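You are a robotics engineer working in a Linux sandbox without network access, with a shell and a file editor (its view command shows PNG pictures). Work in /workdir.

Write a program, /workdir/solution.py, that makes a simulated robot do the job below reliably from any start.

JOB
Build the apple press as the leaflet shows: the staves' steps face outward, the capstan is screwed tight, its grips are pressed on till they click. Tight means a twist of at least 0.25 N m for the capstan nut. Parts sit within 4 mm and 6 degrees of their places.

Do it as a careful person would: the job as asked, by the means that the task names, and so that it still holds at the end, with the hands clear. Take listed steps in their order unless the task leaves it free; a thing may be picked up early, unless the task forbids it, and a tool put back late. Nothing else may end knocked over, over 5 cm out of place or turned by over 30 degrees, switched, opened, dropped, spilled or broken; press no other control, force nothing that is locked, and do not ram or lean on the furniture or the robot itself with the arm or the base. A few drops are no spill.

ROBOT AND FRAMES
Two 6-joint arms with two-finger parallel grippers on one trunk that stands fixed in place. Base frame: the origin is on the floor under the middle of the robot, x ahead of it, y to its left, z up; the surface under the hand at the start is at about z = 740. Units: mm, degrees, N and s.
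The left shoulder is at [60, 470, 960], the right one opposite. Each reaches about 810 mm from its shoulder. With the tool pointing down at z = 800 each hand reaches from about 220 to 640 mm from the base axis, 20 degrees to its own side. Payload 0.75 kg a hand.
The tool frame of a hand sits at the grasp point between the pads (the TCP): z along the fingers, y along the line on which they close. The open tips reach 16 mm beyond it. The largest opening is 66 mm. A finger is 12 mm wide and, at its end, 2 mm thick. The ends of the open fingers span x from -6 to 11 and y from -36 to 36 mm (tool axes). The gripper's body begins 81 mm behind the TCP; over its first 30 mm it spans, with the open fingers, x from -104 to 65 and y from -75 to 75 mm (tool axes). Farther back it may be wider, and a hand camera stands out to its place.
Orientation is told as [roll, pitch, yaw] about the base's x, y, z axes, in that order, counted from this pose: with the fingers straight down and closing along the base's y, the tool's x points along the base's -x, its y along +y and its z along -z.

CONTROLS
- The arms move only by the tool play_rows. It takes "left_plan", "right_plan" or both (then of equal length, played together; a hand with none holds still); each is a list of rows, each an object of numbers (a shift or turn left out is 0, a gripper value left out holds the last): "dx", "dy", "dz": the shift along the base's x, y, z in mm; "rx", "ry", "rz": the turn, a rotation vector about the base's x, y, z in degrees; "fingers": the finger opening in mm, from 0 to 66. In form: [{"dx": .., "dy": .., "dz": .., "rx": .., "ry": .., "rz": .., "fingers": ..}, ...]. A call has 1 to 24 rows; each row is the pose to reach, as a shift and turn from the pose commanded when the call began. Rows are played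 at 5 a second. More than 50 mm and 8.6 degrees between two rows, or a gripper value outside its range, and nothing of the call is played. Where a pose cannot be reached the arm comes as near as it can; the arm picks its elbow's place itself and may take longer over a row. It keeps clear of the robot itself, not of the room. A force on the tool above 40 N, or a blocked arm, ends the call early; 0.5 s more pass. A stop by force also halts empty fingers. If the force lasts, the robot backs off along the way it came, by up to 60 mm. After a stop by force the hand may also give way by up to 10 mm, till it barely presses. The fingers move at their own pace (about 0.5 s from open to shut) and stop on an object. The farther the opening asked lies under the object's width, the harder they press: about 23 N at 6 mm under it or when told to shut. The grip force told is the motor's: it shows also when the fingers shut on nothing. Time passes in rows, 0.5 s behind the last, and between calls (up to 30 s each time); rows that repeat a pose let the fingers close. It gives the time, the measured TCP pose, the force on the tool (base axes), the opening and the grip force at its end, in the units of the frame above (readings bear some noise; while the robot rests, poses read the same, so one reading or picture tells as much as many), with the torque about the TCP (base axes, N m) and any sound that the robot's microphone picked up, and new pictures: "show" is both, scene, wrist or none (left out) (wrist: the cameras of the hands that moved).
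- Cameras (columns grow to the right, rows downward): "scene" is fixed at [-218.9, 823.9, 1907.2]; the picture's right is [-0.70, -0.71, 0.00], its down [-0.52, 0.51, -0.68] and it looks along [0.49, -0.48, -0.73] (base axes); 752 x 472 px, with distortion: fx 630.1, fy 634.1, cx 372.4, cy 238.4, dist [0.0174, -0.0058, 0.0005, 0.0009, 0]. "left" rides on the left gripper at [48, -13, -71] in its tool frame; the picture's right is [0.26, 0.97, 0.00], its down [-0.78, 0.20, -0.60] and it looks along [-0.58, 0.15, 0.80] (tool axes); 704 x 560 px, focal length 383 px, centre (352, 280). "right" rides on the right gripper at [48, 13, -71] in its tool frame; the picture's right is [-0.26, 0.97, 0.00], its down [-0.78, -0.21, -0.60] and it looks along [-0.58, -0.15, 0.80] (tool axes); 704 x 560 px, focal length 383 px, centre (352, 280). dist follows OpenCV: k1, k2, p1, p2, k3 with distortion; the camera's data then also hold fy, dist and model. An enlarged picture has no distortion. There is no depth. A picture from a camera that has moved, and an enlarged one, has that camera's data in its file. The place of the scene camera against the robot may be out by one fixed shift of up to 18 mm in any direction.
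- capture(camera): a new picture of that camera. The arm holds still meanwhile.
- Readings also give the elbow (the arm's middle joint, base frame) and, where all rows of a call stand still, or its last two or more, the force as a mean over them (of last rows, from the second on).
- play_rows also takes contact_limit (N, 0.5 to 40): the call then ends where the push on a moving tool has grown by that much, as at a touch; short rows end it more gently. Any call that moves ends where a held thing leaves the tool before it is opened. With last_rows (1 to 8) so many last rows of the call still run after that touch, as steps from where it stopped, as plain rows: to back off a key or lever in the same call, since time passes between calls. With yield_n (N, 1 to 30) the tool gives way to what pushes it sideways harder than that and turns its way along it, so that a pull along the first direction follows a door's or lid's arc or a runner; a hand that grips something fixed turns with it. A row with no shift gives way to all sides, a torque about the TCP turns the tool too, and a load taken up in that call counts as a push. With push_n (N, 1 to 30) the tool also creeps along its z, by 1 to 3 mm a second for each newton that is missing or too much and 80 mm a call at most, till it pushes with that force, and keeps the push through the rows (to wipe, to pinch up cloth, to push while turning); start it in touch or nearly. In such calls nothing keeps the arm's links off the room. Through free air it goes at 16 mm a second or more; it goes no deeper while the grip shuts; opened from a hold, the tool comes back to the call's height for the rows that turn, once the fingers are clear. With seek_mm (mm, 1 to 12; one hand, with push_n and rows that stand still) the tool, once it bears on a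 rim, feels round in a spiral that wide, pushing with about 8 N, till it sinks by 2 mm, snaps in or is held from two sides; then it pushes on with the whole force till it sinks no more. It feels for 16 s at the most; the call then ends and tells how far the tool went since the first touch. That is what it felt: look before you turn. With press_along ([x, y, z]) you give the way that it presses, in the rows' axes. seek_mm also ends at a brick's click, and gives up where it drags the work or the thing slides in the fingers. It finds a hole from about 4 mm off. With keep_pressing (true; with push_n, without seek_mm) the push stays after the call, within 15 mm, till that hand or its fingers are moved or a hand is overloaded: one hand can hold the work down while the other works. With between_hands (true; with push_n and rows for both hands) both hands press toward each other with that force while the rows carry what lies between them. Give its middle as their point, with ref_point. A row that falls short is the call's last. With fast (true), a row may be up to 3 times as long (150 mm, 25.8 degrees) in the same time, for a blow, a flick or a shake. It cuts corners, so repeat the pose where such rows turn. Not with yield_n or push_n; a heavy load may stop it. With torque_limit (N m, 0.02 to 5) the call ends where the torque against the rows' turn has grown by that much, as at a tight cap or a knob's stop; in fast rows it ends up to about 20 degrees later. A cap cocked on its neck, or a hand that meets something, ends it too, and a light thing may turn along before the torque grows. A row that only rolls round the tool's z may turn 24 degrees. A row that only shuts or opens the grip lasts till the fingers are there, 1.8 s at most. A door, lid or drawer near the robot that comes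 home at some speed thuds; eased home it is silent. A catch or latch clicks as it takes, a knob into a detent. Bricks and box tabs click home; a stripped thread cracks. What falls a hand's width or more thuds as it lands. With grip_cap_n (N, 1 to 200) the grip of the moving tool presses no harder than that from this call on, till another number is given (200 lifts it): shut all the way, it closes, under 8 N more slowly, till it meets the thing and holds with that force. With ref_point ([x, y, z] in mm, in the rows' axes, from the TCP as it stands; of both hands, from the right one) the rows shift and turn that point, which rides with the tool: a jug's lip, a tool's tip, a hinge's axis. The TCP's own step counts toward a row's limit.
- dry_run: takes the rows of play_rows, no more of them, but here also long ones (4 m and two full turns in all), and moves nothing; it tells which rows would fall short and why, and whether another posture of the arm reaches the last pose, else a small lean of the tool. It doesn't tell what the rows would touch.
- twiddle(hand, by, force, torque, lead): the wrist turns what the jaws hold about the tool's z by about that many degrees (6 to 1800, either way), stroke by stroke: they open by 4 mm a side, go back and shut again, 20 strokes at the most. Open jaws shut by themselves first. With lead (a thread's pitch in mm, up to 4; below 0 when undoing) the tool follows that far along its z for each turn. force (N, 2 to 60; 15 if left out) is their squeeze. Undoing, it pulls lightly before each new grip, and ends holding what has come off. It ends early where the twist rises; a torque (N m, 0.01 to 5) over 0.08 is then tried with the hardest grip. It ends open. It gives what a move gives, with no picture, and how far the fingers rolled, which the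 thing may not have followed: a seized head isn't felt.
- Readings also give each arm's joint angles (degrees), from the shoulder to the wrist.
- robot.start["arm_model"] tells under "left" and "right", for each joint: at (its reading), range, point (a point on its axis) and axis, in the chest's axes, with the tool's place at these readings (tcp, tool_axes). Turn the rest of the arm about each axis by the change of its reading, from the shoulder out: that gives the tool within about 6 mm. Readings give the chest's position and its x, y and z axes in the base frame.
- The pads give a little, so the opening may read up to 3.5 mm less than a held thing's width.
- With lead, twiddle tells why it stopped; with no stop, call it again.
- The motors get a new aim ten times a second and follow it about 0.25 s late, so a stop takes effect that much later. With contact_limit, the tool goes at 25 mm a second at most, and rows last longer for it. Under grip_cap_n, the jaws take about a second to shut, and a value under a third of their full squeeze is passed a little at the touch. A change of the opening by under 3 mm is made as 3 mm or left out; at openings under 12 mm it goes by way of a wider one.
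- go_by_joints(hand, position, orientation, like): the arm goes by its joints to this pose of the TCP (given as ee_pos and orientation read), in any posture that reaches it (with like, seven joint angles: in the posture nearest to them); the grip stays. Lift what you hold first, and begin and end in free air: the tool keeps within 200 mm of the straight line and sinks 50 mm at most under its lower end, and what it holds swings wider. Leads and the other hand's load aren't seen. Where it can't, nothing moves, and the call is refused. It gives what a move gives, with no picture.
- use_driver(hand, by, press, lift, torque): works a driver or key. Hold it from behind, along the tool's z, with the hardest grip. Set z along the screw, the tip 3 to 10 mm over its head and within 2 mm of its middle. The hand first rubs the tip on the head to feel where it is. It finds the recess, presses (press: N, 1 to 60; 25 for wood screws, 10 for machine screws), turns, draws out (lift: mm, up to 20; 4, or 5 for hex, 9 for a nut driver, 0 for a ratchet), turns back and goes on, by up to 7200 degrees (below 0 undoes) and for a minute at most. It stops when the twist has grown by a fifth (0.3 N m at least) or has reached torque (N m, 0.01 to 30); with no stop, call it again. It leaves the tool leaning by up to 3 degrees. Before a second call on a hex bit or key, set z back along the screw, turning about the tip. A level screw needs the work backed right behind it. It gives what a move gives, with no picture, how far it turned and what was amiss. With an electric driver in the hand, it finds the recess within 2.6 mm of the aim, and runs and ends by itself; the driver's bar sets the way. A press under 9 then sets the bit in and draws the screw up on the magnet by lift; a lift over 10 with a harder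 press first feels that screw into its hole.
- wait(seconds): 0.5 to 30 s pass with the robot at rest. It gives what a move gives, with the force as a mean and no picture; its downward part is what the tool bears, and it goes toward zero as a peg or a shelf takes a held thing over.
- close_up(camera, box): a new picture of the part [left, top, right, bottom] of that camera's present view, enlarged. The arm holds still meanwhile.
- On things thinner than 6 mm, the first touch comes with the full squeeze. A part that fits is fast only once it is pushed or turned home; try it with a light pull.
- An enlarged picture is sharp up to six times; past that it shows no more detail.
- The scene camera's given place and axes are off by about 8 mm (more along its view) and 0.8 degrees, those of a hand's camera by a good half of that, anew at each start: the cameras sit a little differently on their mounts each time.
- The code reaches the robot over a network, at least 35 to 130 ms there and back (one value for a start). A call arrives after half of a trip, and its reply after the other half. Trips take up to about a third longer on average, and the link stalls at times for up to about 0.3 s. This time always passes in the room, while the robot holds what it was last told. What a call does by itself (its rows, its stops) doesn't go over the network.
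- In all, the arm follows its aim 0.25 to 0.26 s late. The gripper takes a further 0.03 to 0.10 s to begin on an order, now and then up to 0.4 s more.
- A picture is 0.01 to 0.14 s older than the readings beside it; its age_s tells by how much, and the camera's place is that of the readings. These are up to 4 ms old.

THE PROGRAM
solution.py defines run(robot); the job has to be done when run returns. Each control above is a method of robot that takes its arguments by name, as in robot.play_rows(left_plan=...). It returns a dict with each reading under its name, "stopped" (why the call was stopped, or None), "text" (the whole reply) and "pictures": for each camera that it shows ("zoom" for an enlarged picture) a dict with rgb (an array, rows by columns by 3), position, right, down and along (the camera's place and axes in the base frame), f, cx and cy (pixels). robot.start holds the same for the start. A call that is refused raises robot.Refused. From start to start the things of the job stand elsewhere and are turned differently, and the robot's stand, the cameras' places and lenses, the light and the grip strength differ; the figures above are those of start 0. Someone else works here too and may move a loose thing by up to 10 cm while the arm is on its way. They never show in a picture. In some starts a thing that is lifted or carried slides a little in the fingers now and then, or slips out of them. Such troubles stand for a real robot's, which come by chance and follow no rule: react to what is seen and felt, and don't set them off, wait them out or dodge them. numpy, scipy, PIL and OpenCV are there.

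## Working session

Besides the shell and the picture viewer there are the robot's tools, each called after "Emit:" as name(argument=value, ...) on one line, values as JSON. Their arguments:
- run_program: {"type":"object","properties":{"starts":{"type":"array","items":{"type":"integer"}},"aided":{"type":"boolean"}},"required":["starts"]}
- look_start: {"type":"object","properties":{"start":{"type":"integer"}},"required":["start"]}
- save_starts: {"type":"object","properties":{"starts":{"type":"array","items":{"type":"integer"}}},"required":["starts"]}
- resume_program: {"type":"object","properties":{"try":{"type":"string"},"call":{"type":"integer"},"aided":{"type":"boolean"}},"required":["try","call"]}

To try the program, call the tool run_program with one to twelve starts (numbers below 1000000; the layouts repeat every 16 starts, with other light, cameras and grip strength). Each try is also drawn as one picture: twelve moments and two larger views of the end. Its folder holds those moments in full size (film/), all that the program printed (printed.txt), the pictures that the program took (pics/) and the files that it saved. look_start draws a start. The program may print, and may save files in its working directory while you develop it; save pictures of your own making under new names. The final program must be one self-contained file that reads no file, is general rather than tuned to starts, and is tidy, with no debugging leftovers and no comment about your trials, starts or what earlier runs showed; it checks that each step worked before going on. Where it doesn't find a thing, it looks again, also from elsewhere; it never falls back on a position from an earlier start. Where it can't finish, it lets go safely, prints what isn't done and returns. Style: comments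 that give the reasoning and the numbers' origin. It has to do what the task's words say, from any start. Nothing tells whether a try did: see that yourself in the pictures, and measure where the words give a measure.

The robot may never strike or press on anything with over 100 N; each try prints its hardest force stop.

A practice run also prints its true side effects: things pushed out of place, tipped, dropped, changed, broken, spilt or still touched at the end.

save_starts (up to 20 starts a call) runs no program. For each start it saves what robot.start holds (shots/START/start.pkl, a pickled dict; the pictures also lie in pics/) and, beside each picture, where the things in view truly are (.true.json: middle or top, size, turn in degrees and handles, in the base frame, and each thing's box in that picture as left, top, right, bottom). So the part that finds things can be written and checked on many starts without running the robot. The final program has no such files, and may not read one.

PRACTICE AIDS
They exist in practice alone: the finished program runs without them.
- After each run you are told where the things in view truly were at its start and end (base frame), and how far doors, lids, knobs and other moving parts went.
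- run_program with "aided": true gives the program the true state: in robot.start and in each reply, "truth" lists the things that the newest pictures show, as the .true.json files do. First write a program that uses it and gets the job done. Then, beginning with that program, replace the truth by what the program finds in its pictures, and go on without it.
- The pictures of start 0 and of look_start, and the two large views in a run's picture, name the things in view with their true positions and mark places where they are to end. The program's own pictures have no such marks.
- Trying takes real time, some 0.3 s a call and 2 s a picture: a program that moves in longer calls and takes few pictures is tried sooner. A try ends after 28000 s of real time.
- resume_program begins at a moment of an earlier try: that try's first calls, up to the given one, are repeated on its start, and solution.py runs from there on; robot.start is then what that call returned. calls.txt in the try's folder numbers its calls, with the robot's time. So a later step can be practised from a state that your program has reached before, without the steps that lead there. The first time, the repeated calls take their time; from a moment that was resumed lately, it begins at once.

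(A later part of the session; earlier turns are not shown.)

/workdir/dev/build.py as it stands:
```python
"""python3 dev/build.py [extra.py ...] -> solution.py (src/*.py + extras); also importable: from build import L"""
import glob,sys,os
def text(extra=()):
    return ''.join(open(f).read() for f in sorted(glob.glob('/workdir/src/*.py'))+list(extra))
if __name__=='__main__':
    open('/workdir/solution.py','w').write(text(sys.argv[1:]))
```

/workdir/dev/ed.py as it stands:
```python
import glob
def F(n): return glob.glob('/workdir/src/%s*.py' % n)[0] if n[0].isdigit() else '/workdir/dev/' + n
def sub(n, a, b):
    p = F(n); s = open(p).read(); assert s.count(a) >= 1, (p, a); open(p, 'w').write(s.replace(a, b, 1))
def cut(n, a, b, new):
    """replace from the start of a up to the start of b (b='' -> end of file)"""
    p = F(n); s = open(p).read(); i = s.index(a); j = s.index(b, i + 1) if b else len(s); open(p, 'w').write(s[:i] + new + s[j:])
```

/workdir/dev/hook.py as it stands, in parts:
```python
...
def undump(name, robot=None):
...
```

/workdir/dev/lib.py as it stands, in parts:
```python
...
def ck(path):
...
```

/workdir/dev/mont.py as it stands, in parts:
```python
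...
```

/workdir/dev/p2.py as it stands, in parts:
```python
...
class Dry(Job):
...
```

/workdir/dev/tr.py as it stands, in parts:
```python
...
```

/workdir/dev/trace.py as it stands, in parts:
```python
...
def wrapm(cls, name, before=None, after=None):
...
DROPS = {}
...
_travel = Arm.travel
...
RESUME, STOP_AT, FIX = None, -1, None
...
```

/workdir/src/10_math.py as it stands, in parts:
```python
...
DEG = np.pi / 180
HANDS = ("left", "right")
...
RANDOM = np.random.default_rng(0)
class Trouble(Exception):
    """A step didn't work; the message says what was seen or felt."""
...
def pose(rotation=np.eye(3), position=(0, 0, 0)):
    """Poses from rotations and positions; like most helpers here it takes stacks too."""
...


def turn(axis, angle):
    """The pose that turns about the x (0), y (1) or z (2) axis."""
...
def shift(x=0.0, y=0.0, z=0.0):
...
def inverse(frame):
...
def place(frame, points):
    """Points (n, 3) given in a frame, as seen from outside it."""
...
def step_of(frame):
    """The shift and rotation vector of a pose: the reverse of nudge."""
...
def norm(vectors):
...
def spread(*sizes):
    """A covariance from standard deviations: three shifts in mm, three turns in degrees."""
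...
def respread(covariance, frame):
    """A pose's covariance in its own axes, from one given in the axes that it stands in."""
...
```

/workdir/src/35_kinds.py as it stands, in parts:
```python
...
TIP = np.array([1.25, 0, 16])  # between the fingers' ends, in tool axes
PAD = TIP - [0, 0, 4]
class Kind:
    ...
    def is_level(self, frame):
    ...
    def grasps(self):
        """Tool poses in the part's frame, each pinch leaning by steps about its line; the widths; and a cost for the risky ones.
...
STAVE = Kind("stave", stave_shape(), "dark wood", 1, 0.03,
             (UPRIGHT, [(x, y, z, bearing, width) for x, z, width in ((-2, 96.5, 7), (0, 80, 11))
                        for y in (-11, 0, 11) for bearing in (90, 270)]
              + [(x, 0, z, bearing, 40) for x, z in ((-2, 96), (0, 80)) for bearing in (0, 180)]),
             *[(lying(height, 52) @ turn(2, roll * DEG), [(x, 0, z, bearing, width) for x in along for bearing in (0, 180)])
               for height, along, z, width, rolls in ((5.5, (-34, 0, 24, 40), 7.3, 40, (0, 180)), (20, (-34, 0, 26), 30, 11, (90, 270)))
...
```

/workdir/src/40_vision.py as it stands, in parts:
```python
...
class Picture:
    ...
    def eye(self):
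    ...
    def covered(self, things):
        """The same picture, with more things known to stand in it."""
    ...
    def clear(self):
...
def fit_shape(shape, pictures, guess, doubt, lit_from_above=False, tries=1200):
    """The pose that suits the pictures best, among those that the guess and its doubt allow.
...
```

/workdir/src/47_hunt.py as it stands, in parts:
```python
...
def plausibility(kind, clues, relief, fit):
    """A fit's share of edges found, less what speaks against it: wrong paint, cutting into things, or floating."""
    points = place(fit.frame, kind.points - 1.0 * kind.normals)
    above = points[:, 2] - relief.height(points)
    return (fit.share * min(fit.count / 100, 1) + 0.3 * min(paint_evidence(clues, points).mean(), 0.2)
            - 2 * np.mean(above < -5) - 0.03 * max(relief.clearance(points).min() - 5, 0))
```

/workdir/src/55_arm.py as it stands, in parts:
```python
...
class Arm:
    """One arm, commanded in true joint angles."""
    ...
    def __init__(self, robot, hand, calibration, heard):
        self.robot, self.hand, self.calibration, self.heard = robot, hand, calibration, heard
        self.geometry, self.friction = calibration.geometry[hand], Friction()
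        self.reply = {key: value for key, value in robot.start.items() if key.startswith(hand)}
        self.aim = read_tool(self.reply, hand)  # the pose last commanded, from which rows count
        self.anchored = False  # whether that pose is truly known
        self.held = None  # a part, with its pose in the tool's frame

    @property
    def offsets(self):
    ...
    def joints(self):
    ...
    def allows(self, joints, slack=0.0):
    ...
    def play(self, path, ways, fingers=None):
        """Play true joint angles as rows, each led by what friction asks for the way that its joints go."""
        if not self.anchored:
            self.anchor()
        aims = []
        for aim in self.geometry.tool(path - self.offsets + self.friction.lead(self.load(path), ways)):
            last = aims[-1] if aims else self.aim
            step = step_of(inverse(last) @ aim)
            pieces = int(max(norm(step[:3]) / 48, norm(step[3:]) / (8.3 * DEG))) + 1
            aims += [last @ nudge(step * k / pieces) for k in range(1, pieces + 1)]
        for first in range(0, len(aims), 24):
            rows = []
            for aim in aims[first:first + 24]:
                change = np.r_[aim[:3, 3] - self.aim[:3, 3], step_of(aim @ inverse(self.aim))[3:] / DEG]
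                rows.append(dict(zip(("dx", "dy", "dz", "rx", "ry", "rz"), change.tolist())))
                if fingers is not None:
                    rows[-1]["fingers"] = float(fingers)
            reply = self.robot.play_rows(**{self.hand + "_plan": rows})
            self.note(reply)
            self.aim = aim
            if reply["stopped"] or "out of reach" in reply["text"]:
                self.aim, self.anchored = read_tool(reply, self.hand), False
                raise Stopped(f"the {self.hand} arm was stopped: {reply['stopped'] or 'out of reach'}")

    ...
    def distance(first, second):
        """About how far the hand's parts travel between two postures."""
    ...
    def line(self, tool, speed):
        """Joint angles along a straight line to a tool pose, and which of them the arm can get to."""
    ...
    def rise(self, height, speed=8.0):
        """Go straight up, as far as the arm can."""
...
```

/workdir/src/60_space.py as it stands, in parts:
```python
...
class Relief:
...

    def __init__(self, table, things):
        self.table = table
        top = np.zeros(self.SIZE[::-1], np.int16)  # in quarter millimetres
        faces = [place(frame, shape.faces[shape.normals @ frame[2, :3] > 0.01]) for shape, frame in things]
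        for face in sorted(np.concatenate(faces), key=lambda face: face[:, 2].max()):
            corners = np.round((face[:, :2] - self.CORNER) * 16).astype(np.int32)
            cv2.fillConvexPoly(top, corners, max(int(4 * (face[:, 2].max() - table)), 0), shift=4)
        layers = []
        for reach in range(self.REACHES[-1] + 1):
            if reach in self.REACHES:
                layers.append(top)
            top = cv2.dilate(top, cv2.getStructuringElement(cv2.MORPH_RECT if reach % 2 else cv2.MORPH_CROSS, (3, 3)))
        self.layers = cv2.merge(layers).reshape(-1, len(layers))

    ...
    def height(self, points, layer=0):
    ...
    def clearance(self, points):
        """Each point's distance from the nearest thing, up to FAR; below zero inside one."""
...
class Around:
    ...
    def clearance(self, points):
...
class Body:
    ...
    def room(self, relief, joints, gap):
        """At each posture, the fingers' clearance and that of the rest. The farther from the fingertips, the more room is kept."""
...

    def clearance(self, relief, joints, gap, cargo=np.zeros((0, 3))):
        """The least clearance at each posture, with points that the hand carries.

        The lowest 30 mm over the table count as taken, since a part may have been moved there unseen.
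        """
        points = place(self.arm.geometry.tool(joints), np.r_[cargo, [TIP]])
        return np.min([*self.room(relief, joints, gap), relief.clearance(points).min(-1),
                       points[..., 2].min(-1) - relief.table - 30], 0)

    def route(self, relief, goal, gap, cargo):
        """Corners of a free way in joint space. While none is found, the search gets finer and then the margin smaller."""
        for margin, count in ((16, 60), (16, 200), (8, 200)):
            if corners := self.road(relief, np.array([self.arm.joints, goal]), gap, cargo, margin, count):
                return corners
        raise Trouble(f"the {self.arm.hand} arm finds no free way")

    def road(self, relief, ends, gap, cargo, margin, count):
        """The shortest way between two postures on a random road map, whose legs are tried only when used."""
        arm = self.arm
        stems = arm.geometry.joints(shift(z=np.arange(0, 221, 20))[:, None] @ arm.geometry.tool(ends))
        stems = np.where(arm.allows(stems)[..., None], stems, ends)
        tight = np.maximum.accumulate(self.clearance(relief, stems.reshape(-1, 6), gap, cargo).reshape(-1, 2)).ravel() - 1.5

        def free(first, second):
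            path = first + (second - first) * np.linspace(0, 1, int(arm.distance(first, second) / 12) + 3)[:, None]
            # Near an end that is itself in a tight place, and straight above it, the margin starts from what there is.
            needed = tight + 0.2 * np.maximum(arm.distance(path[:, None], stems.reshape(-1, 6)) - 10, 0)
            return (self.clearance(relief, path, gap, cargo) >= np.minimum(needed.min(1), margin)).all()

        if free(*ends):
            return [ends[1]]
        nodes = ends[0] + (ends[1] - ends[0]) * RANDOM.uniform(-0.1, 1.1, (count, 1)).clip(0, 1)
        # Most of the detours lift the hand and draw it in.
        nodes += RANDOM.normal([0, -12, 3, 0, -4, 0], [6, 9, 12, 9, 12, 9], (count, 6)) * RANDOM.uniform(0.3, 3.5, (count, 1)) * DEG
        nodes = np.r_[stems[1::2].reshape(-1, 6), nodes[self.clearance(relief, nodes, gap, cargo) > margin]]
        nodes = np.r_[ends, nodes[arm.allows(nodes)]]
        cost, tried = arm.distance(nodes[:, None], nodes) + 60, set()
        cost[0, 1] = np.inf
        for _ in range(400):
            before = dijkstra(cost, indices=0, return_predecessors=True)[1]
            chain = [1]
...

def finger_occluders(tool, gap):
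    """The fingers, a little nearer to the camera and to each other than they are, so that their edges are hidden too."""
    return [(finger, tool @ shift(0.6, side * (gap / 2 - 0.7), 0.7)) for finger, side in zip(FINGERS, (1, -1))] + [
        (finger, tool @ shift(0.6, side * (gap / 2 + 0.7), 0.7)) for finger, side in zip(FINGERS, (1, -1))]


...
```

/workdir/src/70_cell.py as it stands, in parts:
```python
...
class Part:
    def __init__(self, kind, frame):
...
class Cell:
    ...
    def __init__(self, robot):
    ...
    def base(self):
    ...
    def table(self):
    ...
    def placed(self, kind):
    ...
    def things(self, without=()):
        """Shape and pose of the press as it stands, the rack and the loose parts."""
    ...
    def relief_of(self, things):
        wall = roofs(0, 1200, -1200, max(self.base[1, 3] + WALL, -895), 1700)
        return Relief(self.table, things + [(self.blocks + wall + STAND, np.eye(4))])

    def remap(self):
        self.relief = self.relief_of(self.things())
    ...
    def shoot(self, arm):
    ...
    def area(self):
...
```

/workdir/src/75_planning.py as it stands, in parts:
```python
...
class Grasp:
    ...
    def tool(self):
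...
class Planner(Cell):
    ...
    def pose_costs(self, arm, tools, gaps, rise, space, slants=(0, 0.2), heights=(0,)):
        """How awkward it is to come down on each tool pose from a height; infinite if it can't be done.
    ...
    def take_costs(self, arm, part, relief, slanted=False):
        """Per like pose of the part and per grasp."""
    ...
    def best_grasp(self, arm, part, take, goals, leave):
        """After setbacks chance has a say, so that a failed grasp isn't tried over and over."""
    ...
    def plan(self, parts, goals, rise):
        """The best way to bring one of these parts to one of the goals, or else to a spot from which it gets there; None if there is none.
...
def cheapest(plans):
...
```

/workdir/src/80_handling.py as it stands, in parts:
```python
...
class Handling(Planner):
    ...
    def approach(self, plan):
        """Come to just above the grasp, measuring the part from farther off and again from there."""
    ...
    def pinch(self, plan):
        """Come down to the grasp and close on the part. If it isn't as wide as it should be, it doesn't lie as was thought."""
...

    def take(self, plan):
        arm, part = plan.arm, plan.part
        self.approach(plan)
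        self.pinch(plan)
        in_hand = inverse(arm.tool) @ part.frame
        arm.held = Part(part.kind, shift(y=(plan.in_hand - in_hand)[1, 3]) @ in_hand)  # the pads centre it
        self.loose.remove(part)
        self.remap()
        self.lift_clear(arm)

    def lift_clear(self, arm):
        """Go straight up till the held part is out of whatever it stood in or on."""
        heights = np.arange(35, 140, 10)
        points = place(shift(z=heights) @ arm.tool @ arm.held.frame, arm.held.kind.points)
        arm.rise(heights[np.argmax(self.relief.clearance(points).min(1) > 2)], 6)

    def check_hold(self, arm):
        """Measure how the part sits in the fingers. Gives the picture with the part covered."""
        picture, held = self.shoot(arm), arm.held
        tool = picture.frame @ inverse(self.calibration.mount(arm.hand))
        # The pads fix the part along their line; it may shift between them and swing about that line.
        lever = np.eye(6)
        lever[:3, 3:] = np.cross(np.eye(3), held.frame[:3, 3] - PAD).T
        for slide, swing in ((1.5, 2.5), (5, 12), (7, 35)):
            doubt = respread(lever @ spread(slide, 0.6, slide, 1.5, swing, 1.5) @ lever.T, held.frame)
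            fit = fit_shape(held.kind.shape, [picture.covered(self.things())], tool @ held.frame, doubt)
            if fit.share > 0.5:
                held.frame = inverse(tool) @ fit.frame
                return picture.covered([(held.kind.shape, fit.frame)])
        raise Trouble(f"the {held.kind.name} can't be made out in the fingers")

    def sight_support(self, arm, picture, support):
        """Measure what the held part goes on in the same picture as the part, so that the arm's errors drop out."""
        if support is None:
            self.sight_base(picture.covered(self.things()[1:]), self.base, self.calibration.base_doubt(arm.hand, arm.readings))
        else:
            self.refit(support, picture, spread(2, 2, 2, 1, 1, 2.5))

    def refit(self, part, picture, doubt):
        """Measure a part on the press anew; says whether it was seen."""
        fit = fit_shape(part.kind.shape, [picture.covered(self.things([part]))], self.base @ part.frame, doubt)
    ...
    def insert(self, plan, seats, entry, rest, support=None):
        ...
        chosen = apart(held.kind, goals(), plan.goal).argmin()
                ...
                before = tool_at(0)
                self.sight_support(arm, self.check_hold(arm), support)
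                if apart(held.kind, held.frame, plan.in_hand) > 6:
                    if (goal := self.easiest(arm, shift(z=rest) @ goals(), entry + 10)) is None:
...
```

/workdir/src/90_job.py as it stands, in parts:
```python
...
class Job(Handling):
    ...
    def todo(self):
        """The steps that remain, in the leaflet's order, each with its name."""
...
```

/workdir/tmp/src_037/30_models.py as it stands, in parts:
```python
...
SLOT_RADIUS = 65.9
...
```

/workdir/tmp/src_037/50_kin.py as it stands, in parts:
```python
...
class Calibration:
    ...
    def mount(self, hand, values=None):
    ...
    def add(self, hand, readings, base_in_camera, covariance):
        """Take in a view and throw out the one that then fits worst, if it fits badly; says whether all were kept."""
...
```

View /workdir/tmp/m.png

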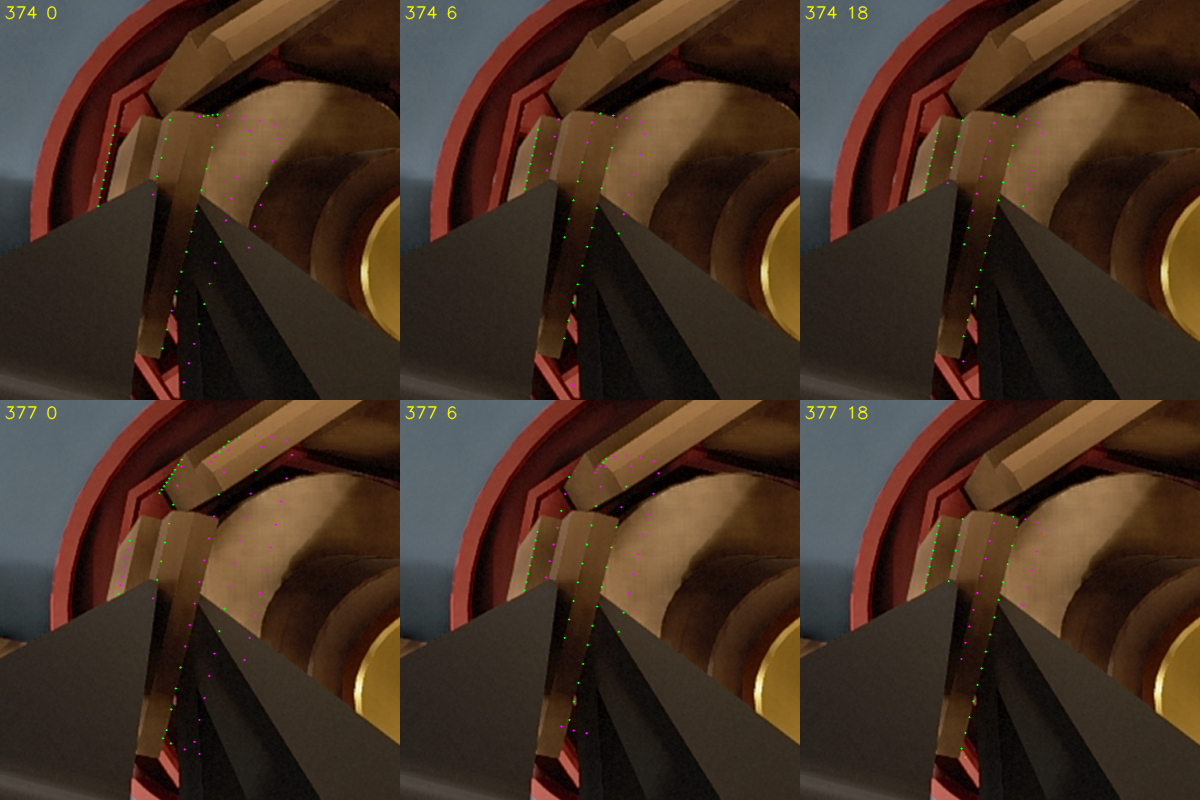

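```bash
cd /workdir && grep -v '^ *$' runs/040_start60/printed.txt | sed -n '/^== #219/,/^== #262/p' | cut -c1-130 | head -30; grep -v '^ *$' runs/040_start57/printed.txt | sed -n '/^== #545/,/put the capstan nut/p' | cut -c1-150 | head -50; dev/x tr.py 040_start57 hoop 540 640 | awk '{printf "%s; ", $0}' | sed 's/play_rows//g; s/capture//g'; for s in 48 51 53 56 57 59 60; do grep -v '^ *$' runs/040_start$s/printed.txt | sed -n '/put the capstan nut/,/screw the/p' | grep -E 'plan|check_hold|down|refit [TF]' | cut -c1-120; done
```

```text
== #219 t=606 cpu=37 stand a stave in a slot (15)
  #219 plan stave left final 2.7 w 40 at [389. 341. 745.] lean 50/50
     fit measure stave 0.82/87 [ 0.1  0.3 -0.3] [ 0.1 -0.1  0. ]
     fit measure stave 0.51/84 [-2.9 -2.2  0.4] [ 0.1 -0.   0.8]
     fit approach stave 0.90/85 [-0.  -0.1  0.3] [-0.  0. -0.]
    #230 taken gap 38.9
Trying to stand a stave in a slot: the left arm finds no free way.
checkpoint 230 trouble
     fit check_hold stave 0.95/106 [-0.7  0.5  0.7] [ 0.3  0.2 -0.1]
== #239 t=668 cpu=48 stand a stave in a slot (15)
  #239 plan stave left final 2.0 w 40 at [456. 489. 739.] lean 50/50
     fit measure stave 0.93/148 [ 0.7 -0.7  0.9] [0.1 0.1 0.1]
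     fit measure stave 0.52/160 [ 0.4 -0.2  0.6] [ 0.1  0.1 -1.3]
     fit approach stave 0.94/106 [-0.2  0.4  0.3] [0.3 0.  0.1]
    #249 taken gap 38.9
     fit check_hold stave 0.91/102 [1.4 0.4 0.5] [ 0.2 -0.5  0. ]
     fit sight_base base 0.74/165 [ 0.3  0.4 -0.1] [-0.  0. -0.]
    #259 down [-2.3  0.8  0.5] gap 38.9
     fit refit stave 0.77/98 [ 0.5  0.3 -0.2] [ 0.  -0.1  0.2]
     refit True [66.4  0.3 -0.2] yaw 0.2 [-0.1 -0. ]
checkpoint 262 
== #262 t=715 cpu=51 stand a stave in a slot (14)
== #545 t=1436 cpu=95 put the hoop on the staves (7)
  #545 plan basket hoop left final 2.0 w 4 at [697. 499. 740.] lean 0/0
     fit measure basket hoop 0.81/340 [-0.6 -0.1  0.9] [-0.  -0.1  0. ]
     fit approach basket hoop 0.87/177 [-0.  -0.2 -0.3] [-0.1 -0.2  0.1]
  #556 play_rows stopped in row 9 (left hand): the held thing left the tool; the commanded pose is now the measured one []
Trying to put the hoop on the staves: the left arm was stopped: stopped in row 9 (left hand): the held thing left the tool; the commanded pose is now 
checkpoint 556 trouble
== #559 t=1464 cpu=97 put the hoop on the staves (7)
  #559 SEARCH basket hoop (110, 220) [697. 499. 786.]
     plaus 0.80  0.74/1318 3 [691. 500. 741.] [ 0.01 -0.    1.  ]
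     plaus 0.80  0.74/1318 3 [691. 500. 741.] [0.01 0.   1.  ]
     plaus 0.80  0.74/1318 3 [691. 500. 741.] [ 0.01 -0.    1.  ]
     plaus 0.82  0.76/2354 5 [691. 500. 741.] [-0. -0.  1.]
     plaus 0.82  0.76/2354 5 [691. 500. 741.] [-0.  0.  1.]
  #574 SEARCHED True [690.5 500.4 740.7] [-0.  0.  1.] cpu 107
  #574 plan basket hoop left final 1.7 w 4 at [691. 500. 741.] lean 0/0
     fit measure basket hoop 0.81/369 [-0.3 -0.5 -0.1] [ 0.  0. -0.]
     fit approach basket hoop 0.87/175 [ 0.2 -0.1  0. ] [-0.1 -0.3  0.1]
    #583 taken gap 3.6
     fit check_hold basket hoop 0.86/63 [-0.5  0.3 -1.8] [ 1.1  0.5 -0.1]
     fit sight_base base 0.64/104 [-0.4  0.2 -0. ] [ 0. -0.  0.]
    #593 down [0.4 0.1 9.6] gap 3.6
     fit refit basket hoop 0.91/156 [-0.3  0.4 -0.5] [-0.1 -0.1 -1.1]
     refit True [-0.3  0.4 88.5] yaw 43.9 [-0.1  0.1]
checkpoint 596 
== #596 t=1555 cpu=109 put the capstan nut on the spindle (6)
540  ((692, 503, 748), -8, 0); 556  ((686, 504, 748), -8, 0); 583  ((685, 504, 778), -8, 2); 584  ((596, 261, 1004), -24, 11); 585  ((535, 201, 919), -45, 2); 587  ((535, 200, 907), -45, 1); 590  ((533, 200, 907), -45, 1); 591  ((535, 200, 909), -45, 1); 592  ((534, 200, 896), -45, 1); 593  ((535, 200, 898), -45, 1); 594  ((535, 201, 889), -46, 0);   #425 plan capstan nut right final 3.3 w 8 at [586.  16. 738.] lean 60/60
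     fit check_hold capstan nut 0.80/186 [-2.3 -1.5 -1.8] [-2.2  3.  -0.6]
     fit check_hold capstan nut 0.80/189 [-0.1 -0.1 -0. ] [-0.2  0.2 -0.5]
    #446 down [ 0.2  0.2 -1. ] gap 7.5
     refit True [  0.8  -0.1 113.1] yaw 106.7 [-0.3  0.1]
  #389 plan capstan nut right final 3.3 w 8 at [ 348. -254.  741.] lean 50/50
     fit check_hold capstan nut 0.71/194 [0.3 0.3 0.4] [-0.7  0.1  0.5]
    #410 down [-0.4  1.2 -1.6] gap 7.1
     refit True [ -0.2   0.8 114.3] yaw 0.2 [0.5 0.2]
  #704 plan capstan nut right final 1.7 w 30 at [ 562. -268.  739.] lean 40/40
     fit check_hold capstan nut 0.77/203 [0.4 0.2 1.1] [ 0.4 -0.1  0.3]
    #725 down [ 1.6 -0.   0.2] gap 29.2
     refit True [  0.7   0.  114.1] yaw 77.7 [ 0.4 -0.3]
  #513 plan capstan nut right final 1.1 w 30 at [ 671. -564.  738.] lean 30/30
     fit check_hold capstan nut 0.71/219 [-0.8 -0.3  0.3] [-0.1 -0.3 -0.2]
    #532 down [-0.   0.9  0. ] gap 28.4
     refit True [ -0.6  -0.4 113.7] yaw -149.7 [0.4 0.5]
  #596 plan capstan nut left final 0.9 w 30 at [446. 649. 740.] lean 20/20
     fit check_hold capstan nut 0.76/221 [ 0.   0.1 -0.1] [ 0.8 -0.4 -0. ]
    #616 down [ 0.3 -0.4 -1. ] gap 28.3
     refit True [ -0.3   0.1 114.2] yaw -30.2 [ 0.2 -0.6]
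  #426 plan capstan nut right final 2.3 w 30 at [557. -94. 740.] lean 50/50
     fit check_hold capstan nut 0.86/161 [-0.7 -0.6 -0.1] [-0.2 -0.2  0. ]
    #449 down [-1.2  1.2 -2.4] gap 29.6
     refit True [ -1.3  -0.5 111.8] yaw -121.9 [0.1 0.2]
  #473 plan capstan nut right final 2.4 w 30 at [ 598. -213.  739.] lean 50/50
     fit check_hold capstan nut 0.80/215 [-0.4  0.3  0.2] [-0.3  0.  -0.1]
    #494 down [-0.8  1.  -0.4] gap 29.3
     refit True [ -0.9   1.  113.1] yaw 43.1 [-0.1  0.3]
```

```bash
cd /workdir && cat > /tmp/e.py <<'E'
from lib import *
c=ck('/workdir/runs/040_start60/ck_0230.pkl'); arm=c.arms['left']; b=c.bodies['left']; held=arm.held
cargo=place(held.frame,STAVE.points)
print('start',(arm.joints/DEG).round(),b.clearance(c.relief,arm.joints[None],arm.gap,cargo), [p.frame[:2,3].round() for p in c.placed(STAVE)])
slots=turn(2,np.arange(8)*45*DEG)@shift(SLOT_RADIUS)
for k in range(8):
    g=arm.geometry.joints(shift(z=36)@c.base@slots[k]@inverse(held.frame))
    if not arm.allows(g): continue
    cl=b.clearance(c.relief,g[None],arm.gap,cargo); st=arm.geometry.joints(shift(z=np.arange(0,221,20))@arm.geometry.tool(g))
    print(k,(g/DEG).round(),cl.round(1),arm.allows(st).astype(int),b.clearance(c.relief,st,arm.gap,cargo).round())
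    for _ in range(2):
        t=time.time()
        try: r=len(b.route(c.relief,g,arm.gap,cargo))
        except Trouble: r=None
        print('   ',r,'%.1f'%(time.time()-t))
E
dev/x /tmp/e.py
```

```text
start [-15.  40.  77. -12. 112. -15.] [11.4] []
0 [-48.  50.  49.  46.  53. 112.] [8.8] [1 1 1 1 1 0 0 0 0 0 0 0] [ 9. 17. 17. 17. 17. 17. 17. 17. 17. 17. 17. 17.]
    None 8.2
    3 1.6
6 [ -34.   52.   45.  -47.   59. -109.] [8.8] [1 1 1 1 0 0 0 0 0 0 0 0] [ 9. 17. 17. 17. 17. 17. 17. 17. 17. 17. 17. 17.]
    3 1.4
    3 2.1
```

```bash
cd /workdir && cat > /tmp/carry.py <<'E'
from lib import *
"""carry statistics from logs: peak TCP height and least x over the table's near edge while holding"""
import collections
for run in sys.argv[1:]:
    log=undump(f'/workdir/runs/{run}/log.pkl'); c=ck(run); out=[]
    pos={}; cur={}
    for e in log:
        r=e['r']
        if e['name']=='play_rows':
            for h in HANDS:
                rows=e['kw'].get(h+'_plan')
                if rows and h in pos and r.get(h+'_grasp_force',0)>10 and r[h+'_finger_gap']>2:
                    P=np.array([[x['dx'],x['dy'],x['dz']] for x in rows])+pos[h]; cur.setdefault(h,[]).append(P)
                elif rows and h in cur:
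                    P=np.concatenate(cur.pop(h)); out.append((P[:,2].max()-740,P[:,0].min()-(c.base[0,3]-260),len(P)))
        for h in HANDS:
            if h+'_ee_pos' in r: pos[h]=np.array(r[h+'_ee_pos'])
    o=np.array(out); print(run,'peak',o[:,0].round().astype(int).tolist(),'edge',np.sort(o[:,1]).round().astype(int)[:5].tolist(),'rows',o[:,2].mean().round())
E
dev/x /tmp/carry.py 040_start48 040_start51 040_start53 040_start56 040_start57 040_start59 040_start60
```

```text
040_start48 peak [253, 329, 221, 156, 320, 173, 291, 342, 243, 277, 206, 191, 224, 414, 218, 279, 258, 259, 126, 337] edge [52, 59, 61, 63, 69] rows 108.0
040_start51 peak [260, 404, 273, 166, 231, 241, 370, 369, 243, 220, 189, 377, 443, 327, 258, 230, 249, 346] edge [-36, 61, 63, 70, 79] rows 104.0
040_start53 peak [248, 222, 231, 268, 338, 202, 226, 261, 220, 238, 231, 202, 309, 218, 311, 193, 305, 267, 182, 313, 19, 334, 292, 338, 171, 305] edge [37, 55, 57, 65, 68] rows 130.0
040_start56 peak [261, 314, 243, 220, 226, 219, 275, 458, 287, 586, 438, 312, 197, 279, 233, 268, 231, 224, 208, 365, 202, 237] edge [26, 28, 39, 55, 61] rows 118.0
040_start57 peak [501, 296, 347, 191, 371, 318, 264, 170, 249, 224, 283, 282, 350, 249, 215, 329, 219, 314, 22, 283, 277, 197, 245, 119, 255] edge [50, 54, 57, 59, 59] rows 122.0
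040_start59 peak [396, 322, 486, 265, 273, 332, 286, 347, 210, 193, 205, 327, 249, 261, 290, 287, 239, 250, 302] edge [52, 75, 76, 90, 99] rows 116.0
040_start60 peak [271, 231, 248, 229, 238, 229, 279, 232, 293, 275, 247, 337, 225, 200, 543, 234, 284, 251, 230, 342] edge [-69, 56, 70, 70, 80] rows 115.0
```

```bash
cd /workdir && cat > /tmp/rt.py <<'E'
from p2 import *
import p2
Arm.joints=property(lambda s:s.q); Arm.gap=property(lambda s:s.g)
class R(Dry):
    def take(s,plan):
        Dry.take(s,plan); a=plan.arm; a.g=plan.width; a.q=a.geometry.joints(shift(z=45)@plan.tool)
    def carry(s,arm,goal,up):
        q=arm.geometry.joints(shift(z=up)@goal@inverse(arm.held.frame)); cargo=place(arm.held.frame,arm.held.kind.points); t=time.time()
        try: cs=[arm.q]+s.bodies[arm.hand].route(s.relief,q,arm.g,cargo)
        except Trouble: ST.append((np.nan,)*5); return
        path=np.concatenate([a+(b-a)*np.linspace(0,1,20)[:,None] for a,b in zip(cs,cs[1:])]); P=place(arm.geometry.tool(path),cargo)
        ST.append((P[...,2].min(1).max()-s.table,P[...,0].mean(1).min()-(s.base[0,3]-260),sum(arm.distance(a,b) for a,b in zip(cs,cs[1:])),len(cs)-1,time.time()-t))
    def lay_down(s,arm,spot): s.carry(arm,spot,25); Dry.lay_down(s,arm,spot)
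    def insert(s,plan,seats,entry,rest,support=None):
        s.carry(plan.arm,plan.goal,entry+17-rest); return Dry.insert(s,plan,seats,entry,rest,support)
    def shove(s,parts): raise Trouble('x')
ST=[]
for n in sys.argv[1:]:
    c=ck(sorted(glob.glob('/workdir/runs/%s/ck_*.pkl'%n))[0]); c.__class__=R; c.within_reach=True; c.log=[]
    for a in c.arms.values(): a.q=a.readings; a.g=66
    try:
        while 1: c.todo()[0][1]()
    except Trouble as e: pass
S=np.array(ST); print(len(S),'fail',np.isnan(S[:,0]).sum())
for name,v in zip(('peak','edge','length','legs','cpu'),S.T): print(name,np.nanpercentile(v,[0,10,50,75,90,100]).round(1))
E
cp /tmp/rt.py dev/rt.py; (dev/x rt.py 040_start48 040_start51 040_start53 > /tmp/a.txt 2>&1 &); dev/x rt.py 040_start60 040_start63 038_start42; sleep 20; cat /tmp/a.txt
```

```text
Traceback (most recent call last):
  File "/workdir/dev/rt.py", line 22, in <module>
    while 1: c.todo()[0][1]()
             ~~~~~~^^
  File "/workdir/src/90_job.py", line 32, in todo
    (not self.centred, "centre the basket", self.centre_basket)]
         ^^^^^^^^^^^^
AttributeError: 'R' object has no attribute 'centred'
```

```bash
cd /workdir && cat /tmp/a.txt; sed -i 's/c.within_reach=True; c.log/c.within_reach=True; c.centred=False; c.log/' dev/rt.py; dev/x rt.py 040_start60 040_start63 038_start42;  cat /tmp/a.txt
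```

```text
59 fail 0
peak [ 71.1  92.7 208.4 267.4 321.7 575.5]
edge [-187.1   68.9  119.3  196.5  260.   260. ]
length [ 311.2  414.2  682.9  854.6  995.9 1637.8]
legs [2. 2. 2. 2. 3. 3.]
cpu [0.  0.  0.1 0.4 0.6 6.4]
56 fail 0
peak [ 88.  109.7 222.8 248.6 335.8 479.4]
edge [ 51.7  63.8 152.8 213.2 260.  260. ]
length [ 320.3  446.8  743.5  969.4 1108.5 1427.7]
legs [2. 2. 2. 3. 3. 4.]
cpu [0.  0.  0.2 0.5 1.1 2.2]
59 fail 0
peak [ 71.1  92.7 208.4 267.4 321.7 575.5]
edge [-187.1   68.9  119.3  196.5  260.   260. ]
length [ 311.2  414.2  682.9  854.6  995.9 1637.8]
legs [2. 2. 2. 2. 3. 3.]
cpu [0.  0.  0.1 0.4 0.6 6.4]
```

```bash
cd /workdir && cat > /tmp/e.py <<'E'
from ed import *
cut('60','    def clearance(self, relief, joints, gap, cargo','def finger_occluders','''    def clearance(self, relief, joints, gap, cargo=np.zeros((0, 3))):
        """The least clearance at each posture, with points that the hand carries; these have to stay over the table.

        The lowest 30 mm over the table count as taken, since a part may have been moved there unseen.
        """
        points = place(self.arm.geometry.tool(joints), np.r_[cargo, [TIP]])
        inside = points[..., 0].mean(-1) - relief.edge + (0 if len(cargo) else np.inf)
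        return np.min([*self.room(relief, joints, gap), relief.clearance(points).min(-1),
                       points[..., 2].min(-1) - relief.table - 30, inside], 0)

    def route(self, relief, goal, gap, cargo):
        """Corners of a free way in joint space. While none is found, the search gets finer and then the margin smaller."""
        for margin, count in ((16, 150 if len(cargo) else 60), (16, 250), (11, 250), (8, 250), (8, 250)):
            if corners := self.road(relief, np.array([self.arm.joints, goal]), gap, cargo, margin, count):
                return corners
        raise Trouble(f"the {self.arm.hand} arm finds no free way")

    def road(self, relief, ends, gap, cargo, margin, count):
        """The shortest way between two postures on a random road map, whose legs are tried only when used."""
        arm = self.arm
        stems = arm.geometry.joints(shift(z=np.arange(0, 221, 20))[:, None] @ arm.geometry.tool(ends))
        stems = np.where(arm.allows(stems)[..., None], stems, ends)
        tight = np.maximum.accumulate(self.clearance(relief, stems.reshape(-1, 6), gap, cargo).reshape(-1, 2)).ravel() - 1.5

        def free(first, second, margin=margin):
            path = first + (second - first) * np.linspace(0, 1, int(arm.distance(first, second) / 12) + 3)[:, None]
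            # Near an end that is itself in a tight place, and straight above it, the margin starts from what there is.
            needed = tight + 0.2 * np.maximum(arm.distance(path[:, None], stems.reshape(-1, 6)) - 10, 0)
            return (self.clearance(relief, path, gap, cargo) >= np.minimum(needed.min(1), margin)).all()

        if free(*ends):
            return [ends[1]]
        nodes = ends[0] + (ends[1] - ends[0]) * RANDOM.uniform(-0.1, 1.1, (count, 1)).clip(0, 1)
        # Most of the detours lift the hand and draw it in.
        nodes += RANDOM.normal([0, -12, 3, 0, -4, 0], [6, 9, 12, 9, 12, 9], (count, 6)) * RANDOM.uniform(0.3, 3.5, (count, 1)) * DEG
        nodes = np.r_[stems[1::2].reshape(-1, 6), nodes[self.clearance(relief, nodes, gap, cargo) > margin]]
        nodes = np.r_[ends, nodes[arm.allows(nodes)]]
        cost, tried = arm.distance(nodes[:, None], nodes) + 60, set()
        if len(cargo):  # a part is carried low, so that it can't fall far
            cost += 4 * np.maximum(place(arm.geometry.tool(nodes), cargo)[..., 2].min(1) - relief.table - 170, 0)
        cost[0, 1] = np.inf
        for _ in range(400):
            before = dijkstra(cost, indices=0, return_predecessors=True)[1]
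            chain = [1]
            while chain[0] > 0:
                chain.insert(0, before[chain[0]])
            if chain[0] < 0:
                break
            for leg in zip(chain, chain[1:]):
                if leg not in tried and not free(*nodes[list(leg)]):
                    cost[leg] = np.inf
                    break
                tried.add(leg)
            else:
                return list(nodes[chain[1:]])
        return None


''')
sub('60','''    def __init__(self, table, things):
        self.table = table
''','''    def __init__(self, table, things, edge=0.0):
        self.table, self.edge = table, edge  # the table's height, and the x of its near edge
''')
sub('70','np.eye(4))])\n\n    def remap','np.eye(4))], self.area[0][0] + 10)\n\n    def remap')
E
dev/x /tmp/e.py; (dev/x rt.py 040_start48 040_start51 040_start53 > /tmp/a.txt 2>&1 &); dev/x rt.py 040_start60 040_start63 038_start42; sleep 25; cat /tmp/a.txt
```

```text
56 fail 0
peak [ 82.7 108.8 189.  205.5 229.5 333.3]
edge [ 54.   66.3 125.9 211.4 260.  284.2]
length [ 333.3  427.2  712.3  919.7 1054.7 1537.2]
legs [2. 2. 2. 3. 3. 4.]
cpu [ 0.   0.1  0.5  1.   1.8 15.4]
59 fail 0
peak [ 59.7  96.  181.  196.6 210.1 261. ]
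edge [ 54.1  63.7 116.2 206.8 256.7 260. ]
length [ 323.   402.7  729.3  887.6  997.1 1397.3]
legs [2. 2. 2. 3. 3. 3.]
cpu [ 0.   0.1  0.2  0.6  1.2 11.7]
```

```bash
cd /workdir && cat > /tmp/e.py <<'E'
from ed import *
cut('80','    def take(self, plan):','    def sight_support','''    def take(self, plan):
        arm, part = plan.arm, plan.part
        self.approach(plan)
        self.pinch(plan)
        in_hand = inverse(arm.tool) @ part.frame
        arm.held, arm.pinched = Part(part.kind, shift(y=(plan.in_hand - in_hand)[1, 3]) @ in_hand), arm.gap  # the pads centre it
        self.loose.remove(part)
        self.remap()
        if part.kind is not STAVE or not STAVE.is_level(part.frame) or part.frame[2, 2] < 0.9:  # that may stand in a groove
            self.draw_out(arm)
        self.lift_clear(arm)
        if self.check_hold(arm) and norm(step_of(inverse(in_hand) @ arm.held.frame)[3:]) > 15 * DEG:
            raise Trouble(f"the {part.kind.name} has swung in the fingers")

    def draw_out(self, arm):
        """Move a part sideways that lies on the table under or close beside something, like the spout, on which it would catch."""
        moves = pose(position=(turn(2, np.arange(16) * np.pi / 8)[:, None] @ shift(np.arange(0, 71, 5), 0, 4))[..., :3, 3])
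        points = place(moves @ arm.tool @ arm.held.frame, arm.held.kind.points)
        caught = (self.relief.height(points, 5) > points[..., 2] + 4).mean(-1)
        if caught[0, 0] and points[..., 2].min() < self.table + 8:
            hand = self.pose_costs(arm, moves[:, 1:] @ arm.tool, [arm.gap], 40, self.relief)
            costs = np.cumsum(caught[:, 1:] + 0.002 * hand, 1) + np.where(caught[:, 1:], np.inf, 0)
            if costs.min() < np.inf:
                goal = moves[:, 1:].reshape(-1, 4, 4)[costs.argmin()] @ arm.tool
                arm.rise(4, 2)
                arm.slide(goal, 4, free=False)

    def lift_clear(self, arm):
        """Go straight up till the held part is out of whatever it stood in or on."""
        heights = np.arange(35, 140, 10)
        points = place(shift(z=heights) @ arm.tool @ arm.held.frame, arm.held.kind.points)
        arm.rise(heights[np.argmax(self.relief.clearance(points).min(1) > 2)], 6)

    def check_hold(self, arm):
        """Measure how the part sits in the fingers. Gives the picture with the part covered, or None if it can't be made out."""
        held = arm.held
        if held.kind is STAVE and arm.pinched - 2.5 > arm.gap > 1:
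            # Seen from its end, a stave hardly shows a slide; but the fingers have passed from its body to its thin top.
            arm.pinched, held.frame = arm.gap, held.frame @ shift(z=-17)
            raise Trouble("the stave has slid down in the fingers")
        picture = self.shoot(arm)
        tool = picture.frame @ inverse(self.calibration.mount(arm.hand))
        # The pads fix the part along their line; it may shift between them and swing about that line.
        lever = np.eye(6)
        lever[:3, 3:] = np.cross(np.eye(3), held.frame[:3, 3] - PAD).T
        for slide, swing in ((1.5, 2.5), (5, 12), (7, 35)):
            doubt = respread(lever @ spread(slide, 0.6, slide, 1.5, swing, 1.5) @ lever.T, held.frame)
            fit = fit_shape(held.kind.shape, [picture.covered(self.things())], tool @ held.frame, doubt)
            if fit.share > 0.5:
                held.frame = inverse(tool) @ fit.frame
                return picture.covered([(held.kind.shape, fit.frame)])
        return None

''')
sub('80','''                self.sight_support(arm, self.check_hold(arm), support)
''','''                if not (picture := self.check_hold(arm)):
                    raise Trouble(f"the {held.kind.name} can't be made out in the fingers")
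                self.sight_support(arm, picture, support)
''')
sub('55','''        self.held = None  # a part, with its pose in the tool's frame
''','''        self.held = None  # a part, with its pose in the tool's frame
        self.pinched = 0.0  # the gap at which the fingers first held it
''')
sub('47','''    """A fit's share of edges found, less what speaks against it: wrong paint, cutting into things, or floating."""
''','''    """A fit's share of edges found, less what speaks against it.

    That is wrong paint, cutting into things, floating, or lying at the leaflet, whose drawings look like parts.
    """
''')
sub('47','''max(relief.clearance(points).min() - 5, 0))''','''max(relief.clearance(points).min() - 5, 0)
            - 0.15 * (relief.height(points, 7).max() > relief.table + 250))''')
E
dev/x /tmp/e.py; grep -n "check_hold" src/*
```

```text
src/80_handling.py:88:        if self.check_hold(arm) and norm(step_of(inverse(in_hand) @ arm.held.frame)[3:]) > 15 * DEG:
src/80_handling.py:110:    def check_hold(self, arm):
src/80_handling.py:172:                if not (picture := self.check_hold(arm)):
src/80_handling.py:196:            self.check_hold(arm)
src/80_handling.py:251:            self.check_hold(arm)
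```

```bash
cd /workdir && cat > /tmp/e.py <<'E'
from ed import *
sub('80','''        if part.kind is not STAVE or not STAVE.is_level(part.frame) or part.frame[2, 2] < 0.9:  # that may stand in a groove
''','''        if part.kind is not STAVE or part.frame[2, 2] < 0.9:  # an upright stave may stand in a groove
''')
cut('80','        caught = (self.relief','    def lift_clear','''        under, close = ((self.relief.height(points, layer) > points[..., 2] + 4).mean(-1) for layer in (0, 5))
        if close[0, 0] and points[..., 2].min() < self.table + 8:
            steps = close[:, 1:] + 0.002 * self.pose_costs(arm, moves[:, 1:] @ arm.tool, [arm.gap], 40, self.relief)
            costs = np.where(close[:, 1:], np.inf, np.where(under[:, 1:] > under[0, 0], np.inf, steps).cumsum(1))
            if costs.min() < np.inf:
                goal = moves[:, 1:].reshape(-1, 4, 4)[costs.argmin()] @ arm.tool
                arm.rise(4, 2)
                arm.slide(goal, 4, free=False)

''')
E
dev/x /tmp/e.py; cat > /tmp/e.py <<'E'
from p2 import *
Arm.joints=property(lambda s:s.q); Arm.gap=property(lambda s:s.g)
Arm.slide=lambda s,goal,*a,**k: print('    DRAW',(goal-s.tool)[:3,3].round())
for n in sys.argv[1:]:
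    c=ck(sorted(glob.glob('/workdir/runs/%s/ck_*.pkl'%n))[0])
    for a in c.arms.values(): a.q=a.readings; a.g=66
    for part in list(c.loose):
        if part.kind is STAVE: continue
        best=cheapest(c.best_grasp(a,part,c.take_costs(a,part,c.relief),np.eye(4)[None],np.zeros((1,len(part.kind.grasps[1])))) for a in c.arms.values())
        if not best: continue
        a=best.arm; a.q=a.geometry.joints(best.tool); a.g=best.width; a.held=Part(part.kind,best.in_hand); c.loose.remove(part); c.remap()
        t=time.time(); import io,contextlib; f=io.StringIO()
        with contextlib.redirect_stdout(f): c.draw_out(a)
        if f.getvalue(): print(n,part.kind.name,(inverse(c.base)@part.frame)[:2,3].round(),f.getvalue().strip(),'%.2f'%(time.time()-t))
        c.loose.append(part); a.held=None; c.remap()
E
dev/x /tmp/e.py $(ls runs | grep -E '^(038|040)')
```

```text
038_start47 strainer plate [-146.   44.] DRAW [-18.  18.   4.] 0.05
040_start63 strainer plate [-147.   46.] DRAW [-10.  23.   4.] 0.05
```

```bash
cd /workdir && cat > dev/r.py <<'E'
RESUME='/workdir/runs/040_start63/ck_0070.pkl'; STOP_AT=18
E
python3 dev/build.py dev/hook.py dev/trace.py dev/r.py
```

```text
(no output)
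```

Emit:
resume_program(try="040_start63", call=70, aided=true)

```text
start 63: the program ran to its end; ended at 328 s after 55 calls; force stops 0; side effects: none; picture: runs/041_start63/film.png
truly, at the start (base frame, mm): strainer plate middle [387.0, 144.0, 747.0], turned -79.0 degrees; pressing board middle [396.0, -118.0, 754.0], turned -69.0 degrees; spacer block middle [543.0, -65.0, 753.0], turned -133.0 degrees; spacer block middle [434.0, -360.0, 753.0], turned -155.0 degrees; thrust collar middle [644.0, -51.0, 744.0], turned 81.0 degrees; stave middle [346.0, 390.0, 798.0], turned -90.0 degrees; stave middle [346.0, 310.0, 798.0], turned -90.0 degrees; stave middle [392.0, 390.0, 798.0], turned -90.0 degrees; stave middle [392.0, 310.0, 798.0], turned -90.0 degrees; stave middle [438.0, 390.0, 798.0], turned -90.0 degrees; stave middle [438.0, 310.0, 798.0], turned -90.0 degrees; stave middle [484.0, 390.0, 798.0], turned -90.0 degrees; stave middle [484.0, 310.0, 798.0], turned -90.0 degrees; basket hoop middle [660.0, 455.0, 748.0], turned 94.0 degrees; capstan nut middle [584.0, -325.0, 757.0], turned 117.0 degrees; capstan grip middle [441.0, -236.0, 753.0], turned 122.0 degrees
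truly, at the end (base frame, mm): strainer plate middle [534.0, 100.0, 799.0], turned -92.0 degrees; pressing board middle [534.0, 99.0, 820.0], turned 20.0 degrees; spacer block middle [543.0, -65.0, 753.0], turned -133.0 degrees; spacer block middle [434.0, -360.0, 753.0], turned -155.0 degrees; thrust collar middle [644.0, -51.0, 744.0], turned 81.0 degrees; stave middle [346.0, 390.0, 798.0], turned -90.0 degrees; stave middle [346.0, 310.0, 798.0], turned -90.0 degrees; stave middle [392.0, 390.0, 798.0], turned -90.0 degrees; stave middle [392.0, 310.0, 798.0], turned -90.0 degrees; stave middle [438.0, 390.0, 798.0], turned -90.0 degrees; stave middle [438.0, 310.0, 798.0], turned -90.0 degrees; stave middle [484.0, 390.0, 798.0], turned -90.0 degrees; stave middle [484.0, 310.0, 798.0], turned -90.0 degrees; basket hoop middle [660.0, 455.0, 748.0], turned 94.0 degrees; capstan nut middle [584.0, -325.0, 757.0], turned 117.0 degrees; capstan grip middle [441.0, -236.0, 753.0], turned 122.0 degrees
old pressing board 0.82/238 [-0.   0.   0.1] [0.  0.  1.2]
     fit sight_base base 0.11/30 [ 0.1 -0.  -0. ] [-0. -0.  0.]
    #122 down [-0.3  1.2  1.5] gap 39.4
     fit refit pressing board 0.74/223 [-0.5  0.9  0.9] [0.1 0.3 0. ]
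     refit True [-0.5  0.9 14.9] yaw 90.0 [ 0.3 -0.1]
checkpoint 125 
== #125 t=328 cpu=8 put the spacer block on the spindle (18)
                                                                                                                                                                                                                                                                                                                                                                                                                                                                                                                                                                                                                                                                                                                                                                                                                                                                                                                                                                                                                                                                                                                                                                                                                                                                                                                                                                                                                                                                                                                                                                                                                                                                                                                                                                                                                                                                                                                                                                                                                                                                                                                                                                                    
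END left 18 calls 125 cpu 8 MB 326
```

```bash
cd /workdir && cat > dev/stress.py <<'E'

# ======== random drops, to practise recovery (dev only)
import random
_rng = random.Random(os.getpid() * 7919 + int(time.time()))
P_DROP, MAX_DROPS, NDROP = 0.25, 6, [0]
def _arm_drop(s, plan):
    DROPS.clear()
    if NDROP[0] < MAX_DROPS and _rng.random() < P_DROP: DROPS[plan.part.kind.name] = [_rng.choices(['rise', 'carry', 'over'], [3, 6, 1])[0]]
wrapm(Handling, 'take', before=_arm_drop)
_drop0 = _drop
def _drop(arm, when):
    try: _drop0(arm, when)
    except Stopped: NDROP[0] += 1; raise
def travel(s, corners, *a):
    q = DROPS.get(s.held.kind.name) if s.held else None
    if q and q[0] == 'carry':
        k = _rng.randrange(len(corners)); last = corners[k - 1] if k else s.joints
        _travel(s, corners[:k] + [last + (corners[k] - last) * _rng.uniform(.1, .9)], *a); _drop(s, 'carry')
    _travel(s, corners, *a)
Arm.travel = travel
_note = Arm.note
def note(s, reply):
    _note(s, reply)
    for t in reply.get('truth') or []:
        if t['centre'][2] < 600: print('FLOOR', t['name'], t['centre']); raise KeyboardInterrupt
    if s.robot.n > 1700: print('TOO LONG'); raise KeyboardInterrupt
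Arm.note = note
E
: > dev/r.py; python3 dev/build.py dev/hook.py dev/trace.py dev/stress.py
```

```text
(no output)
```

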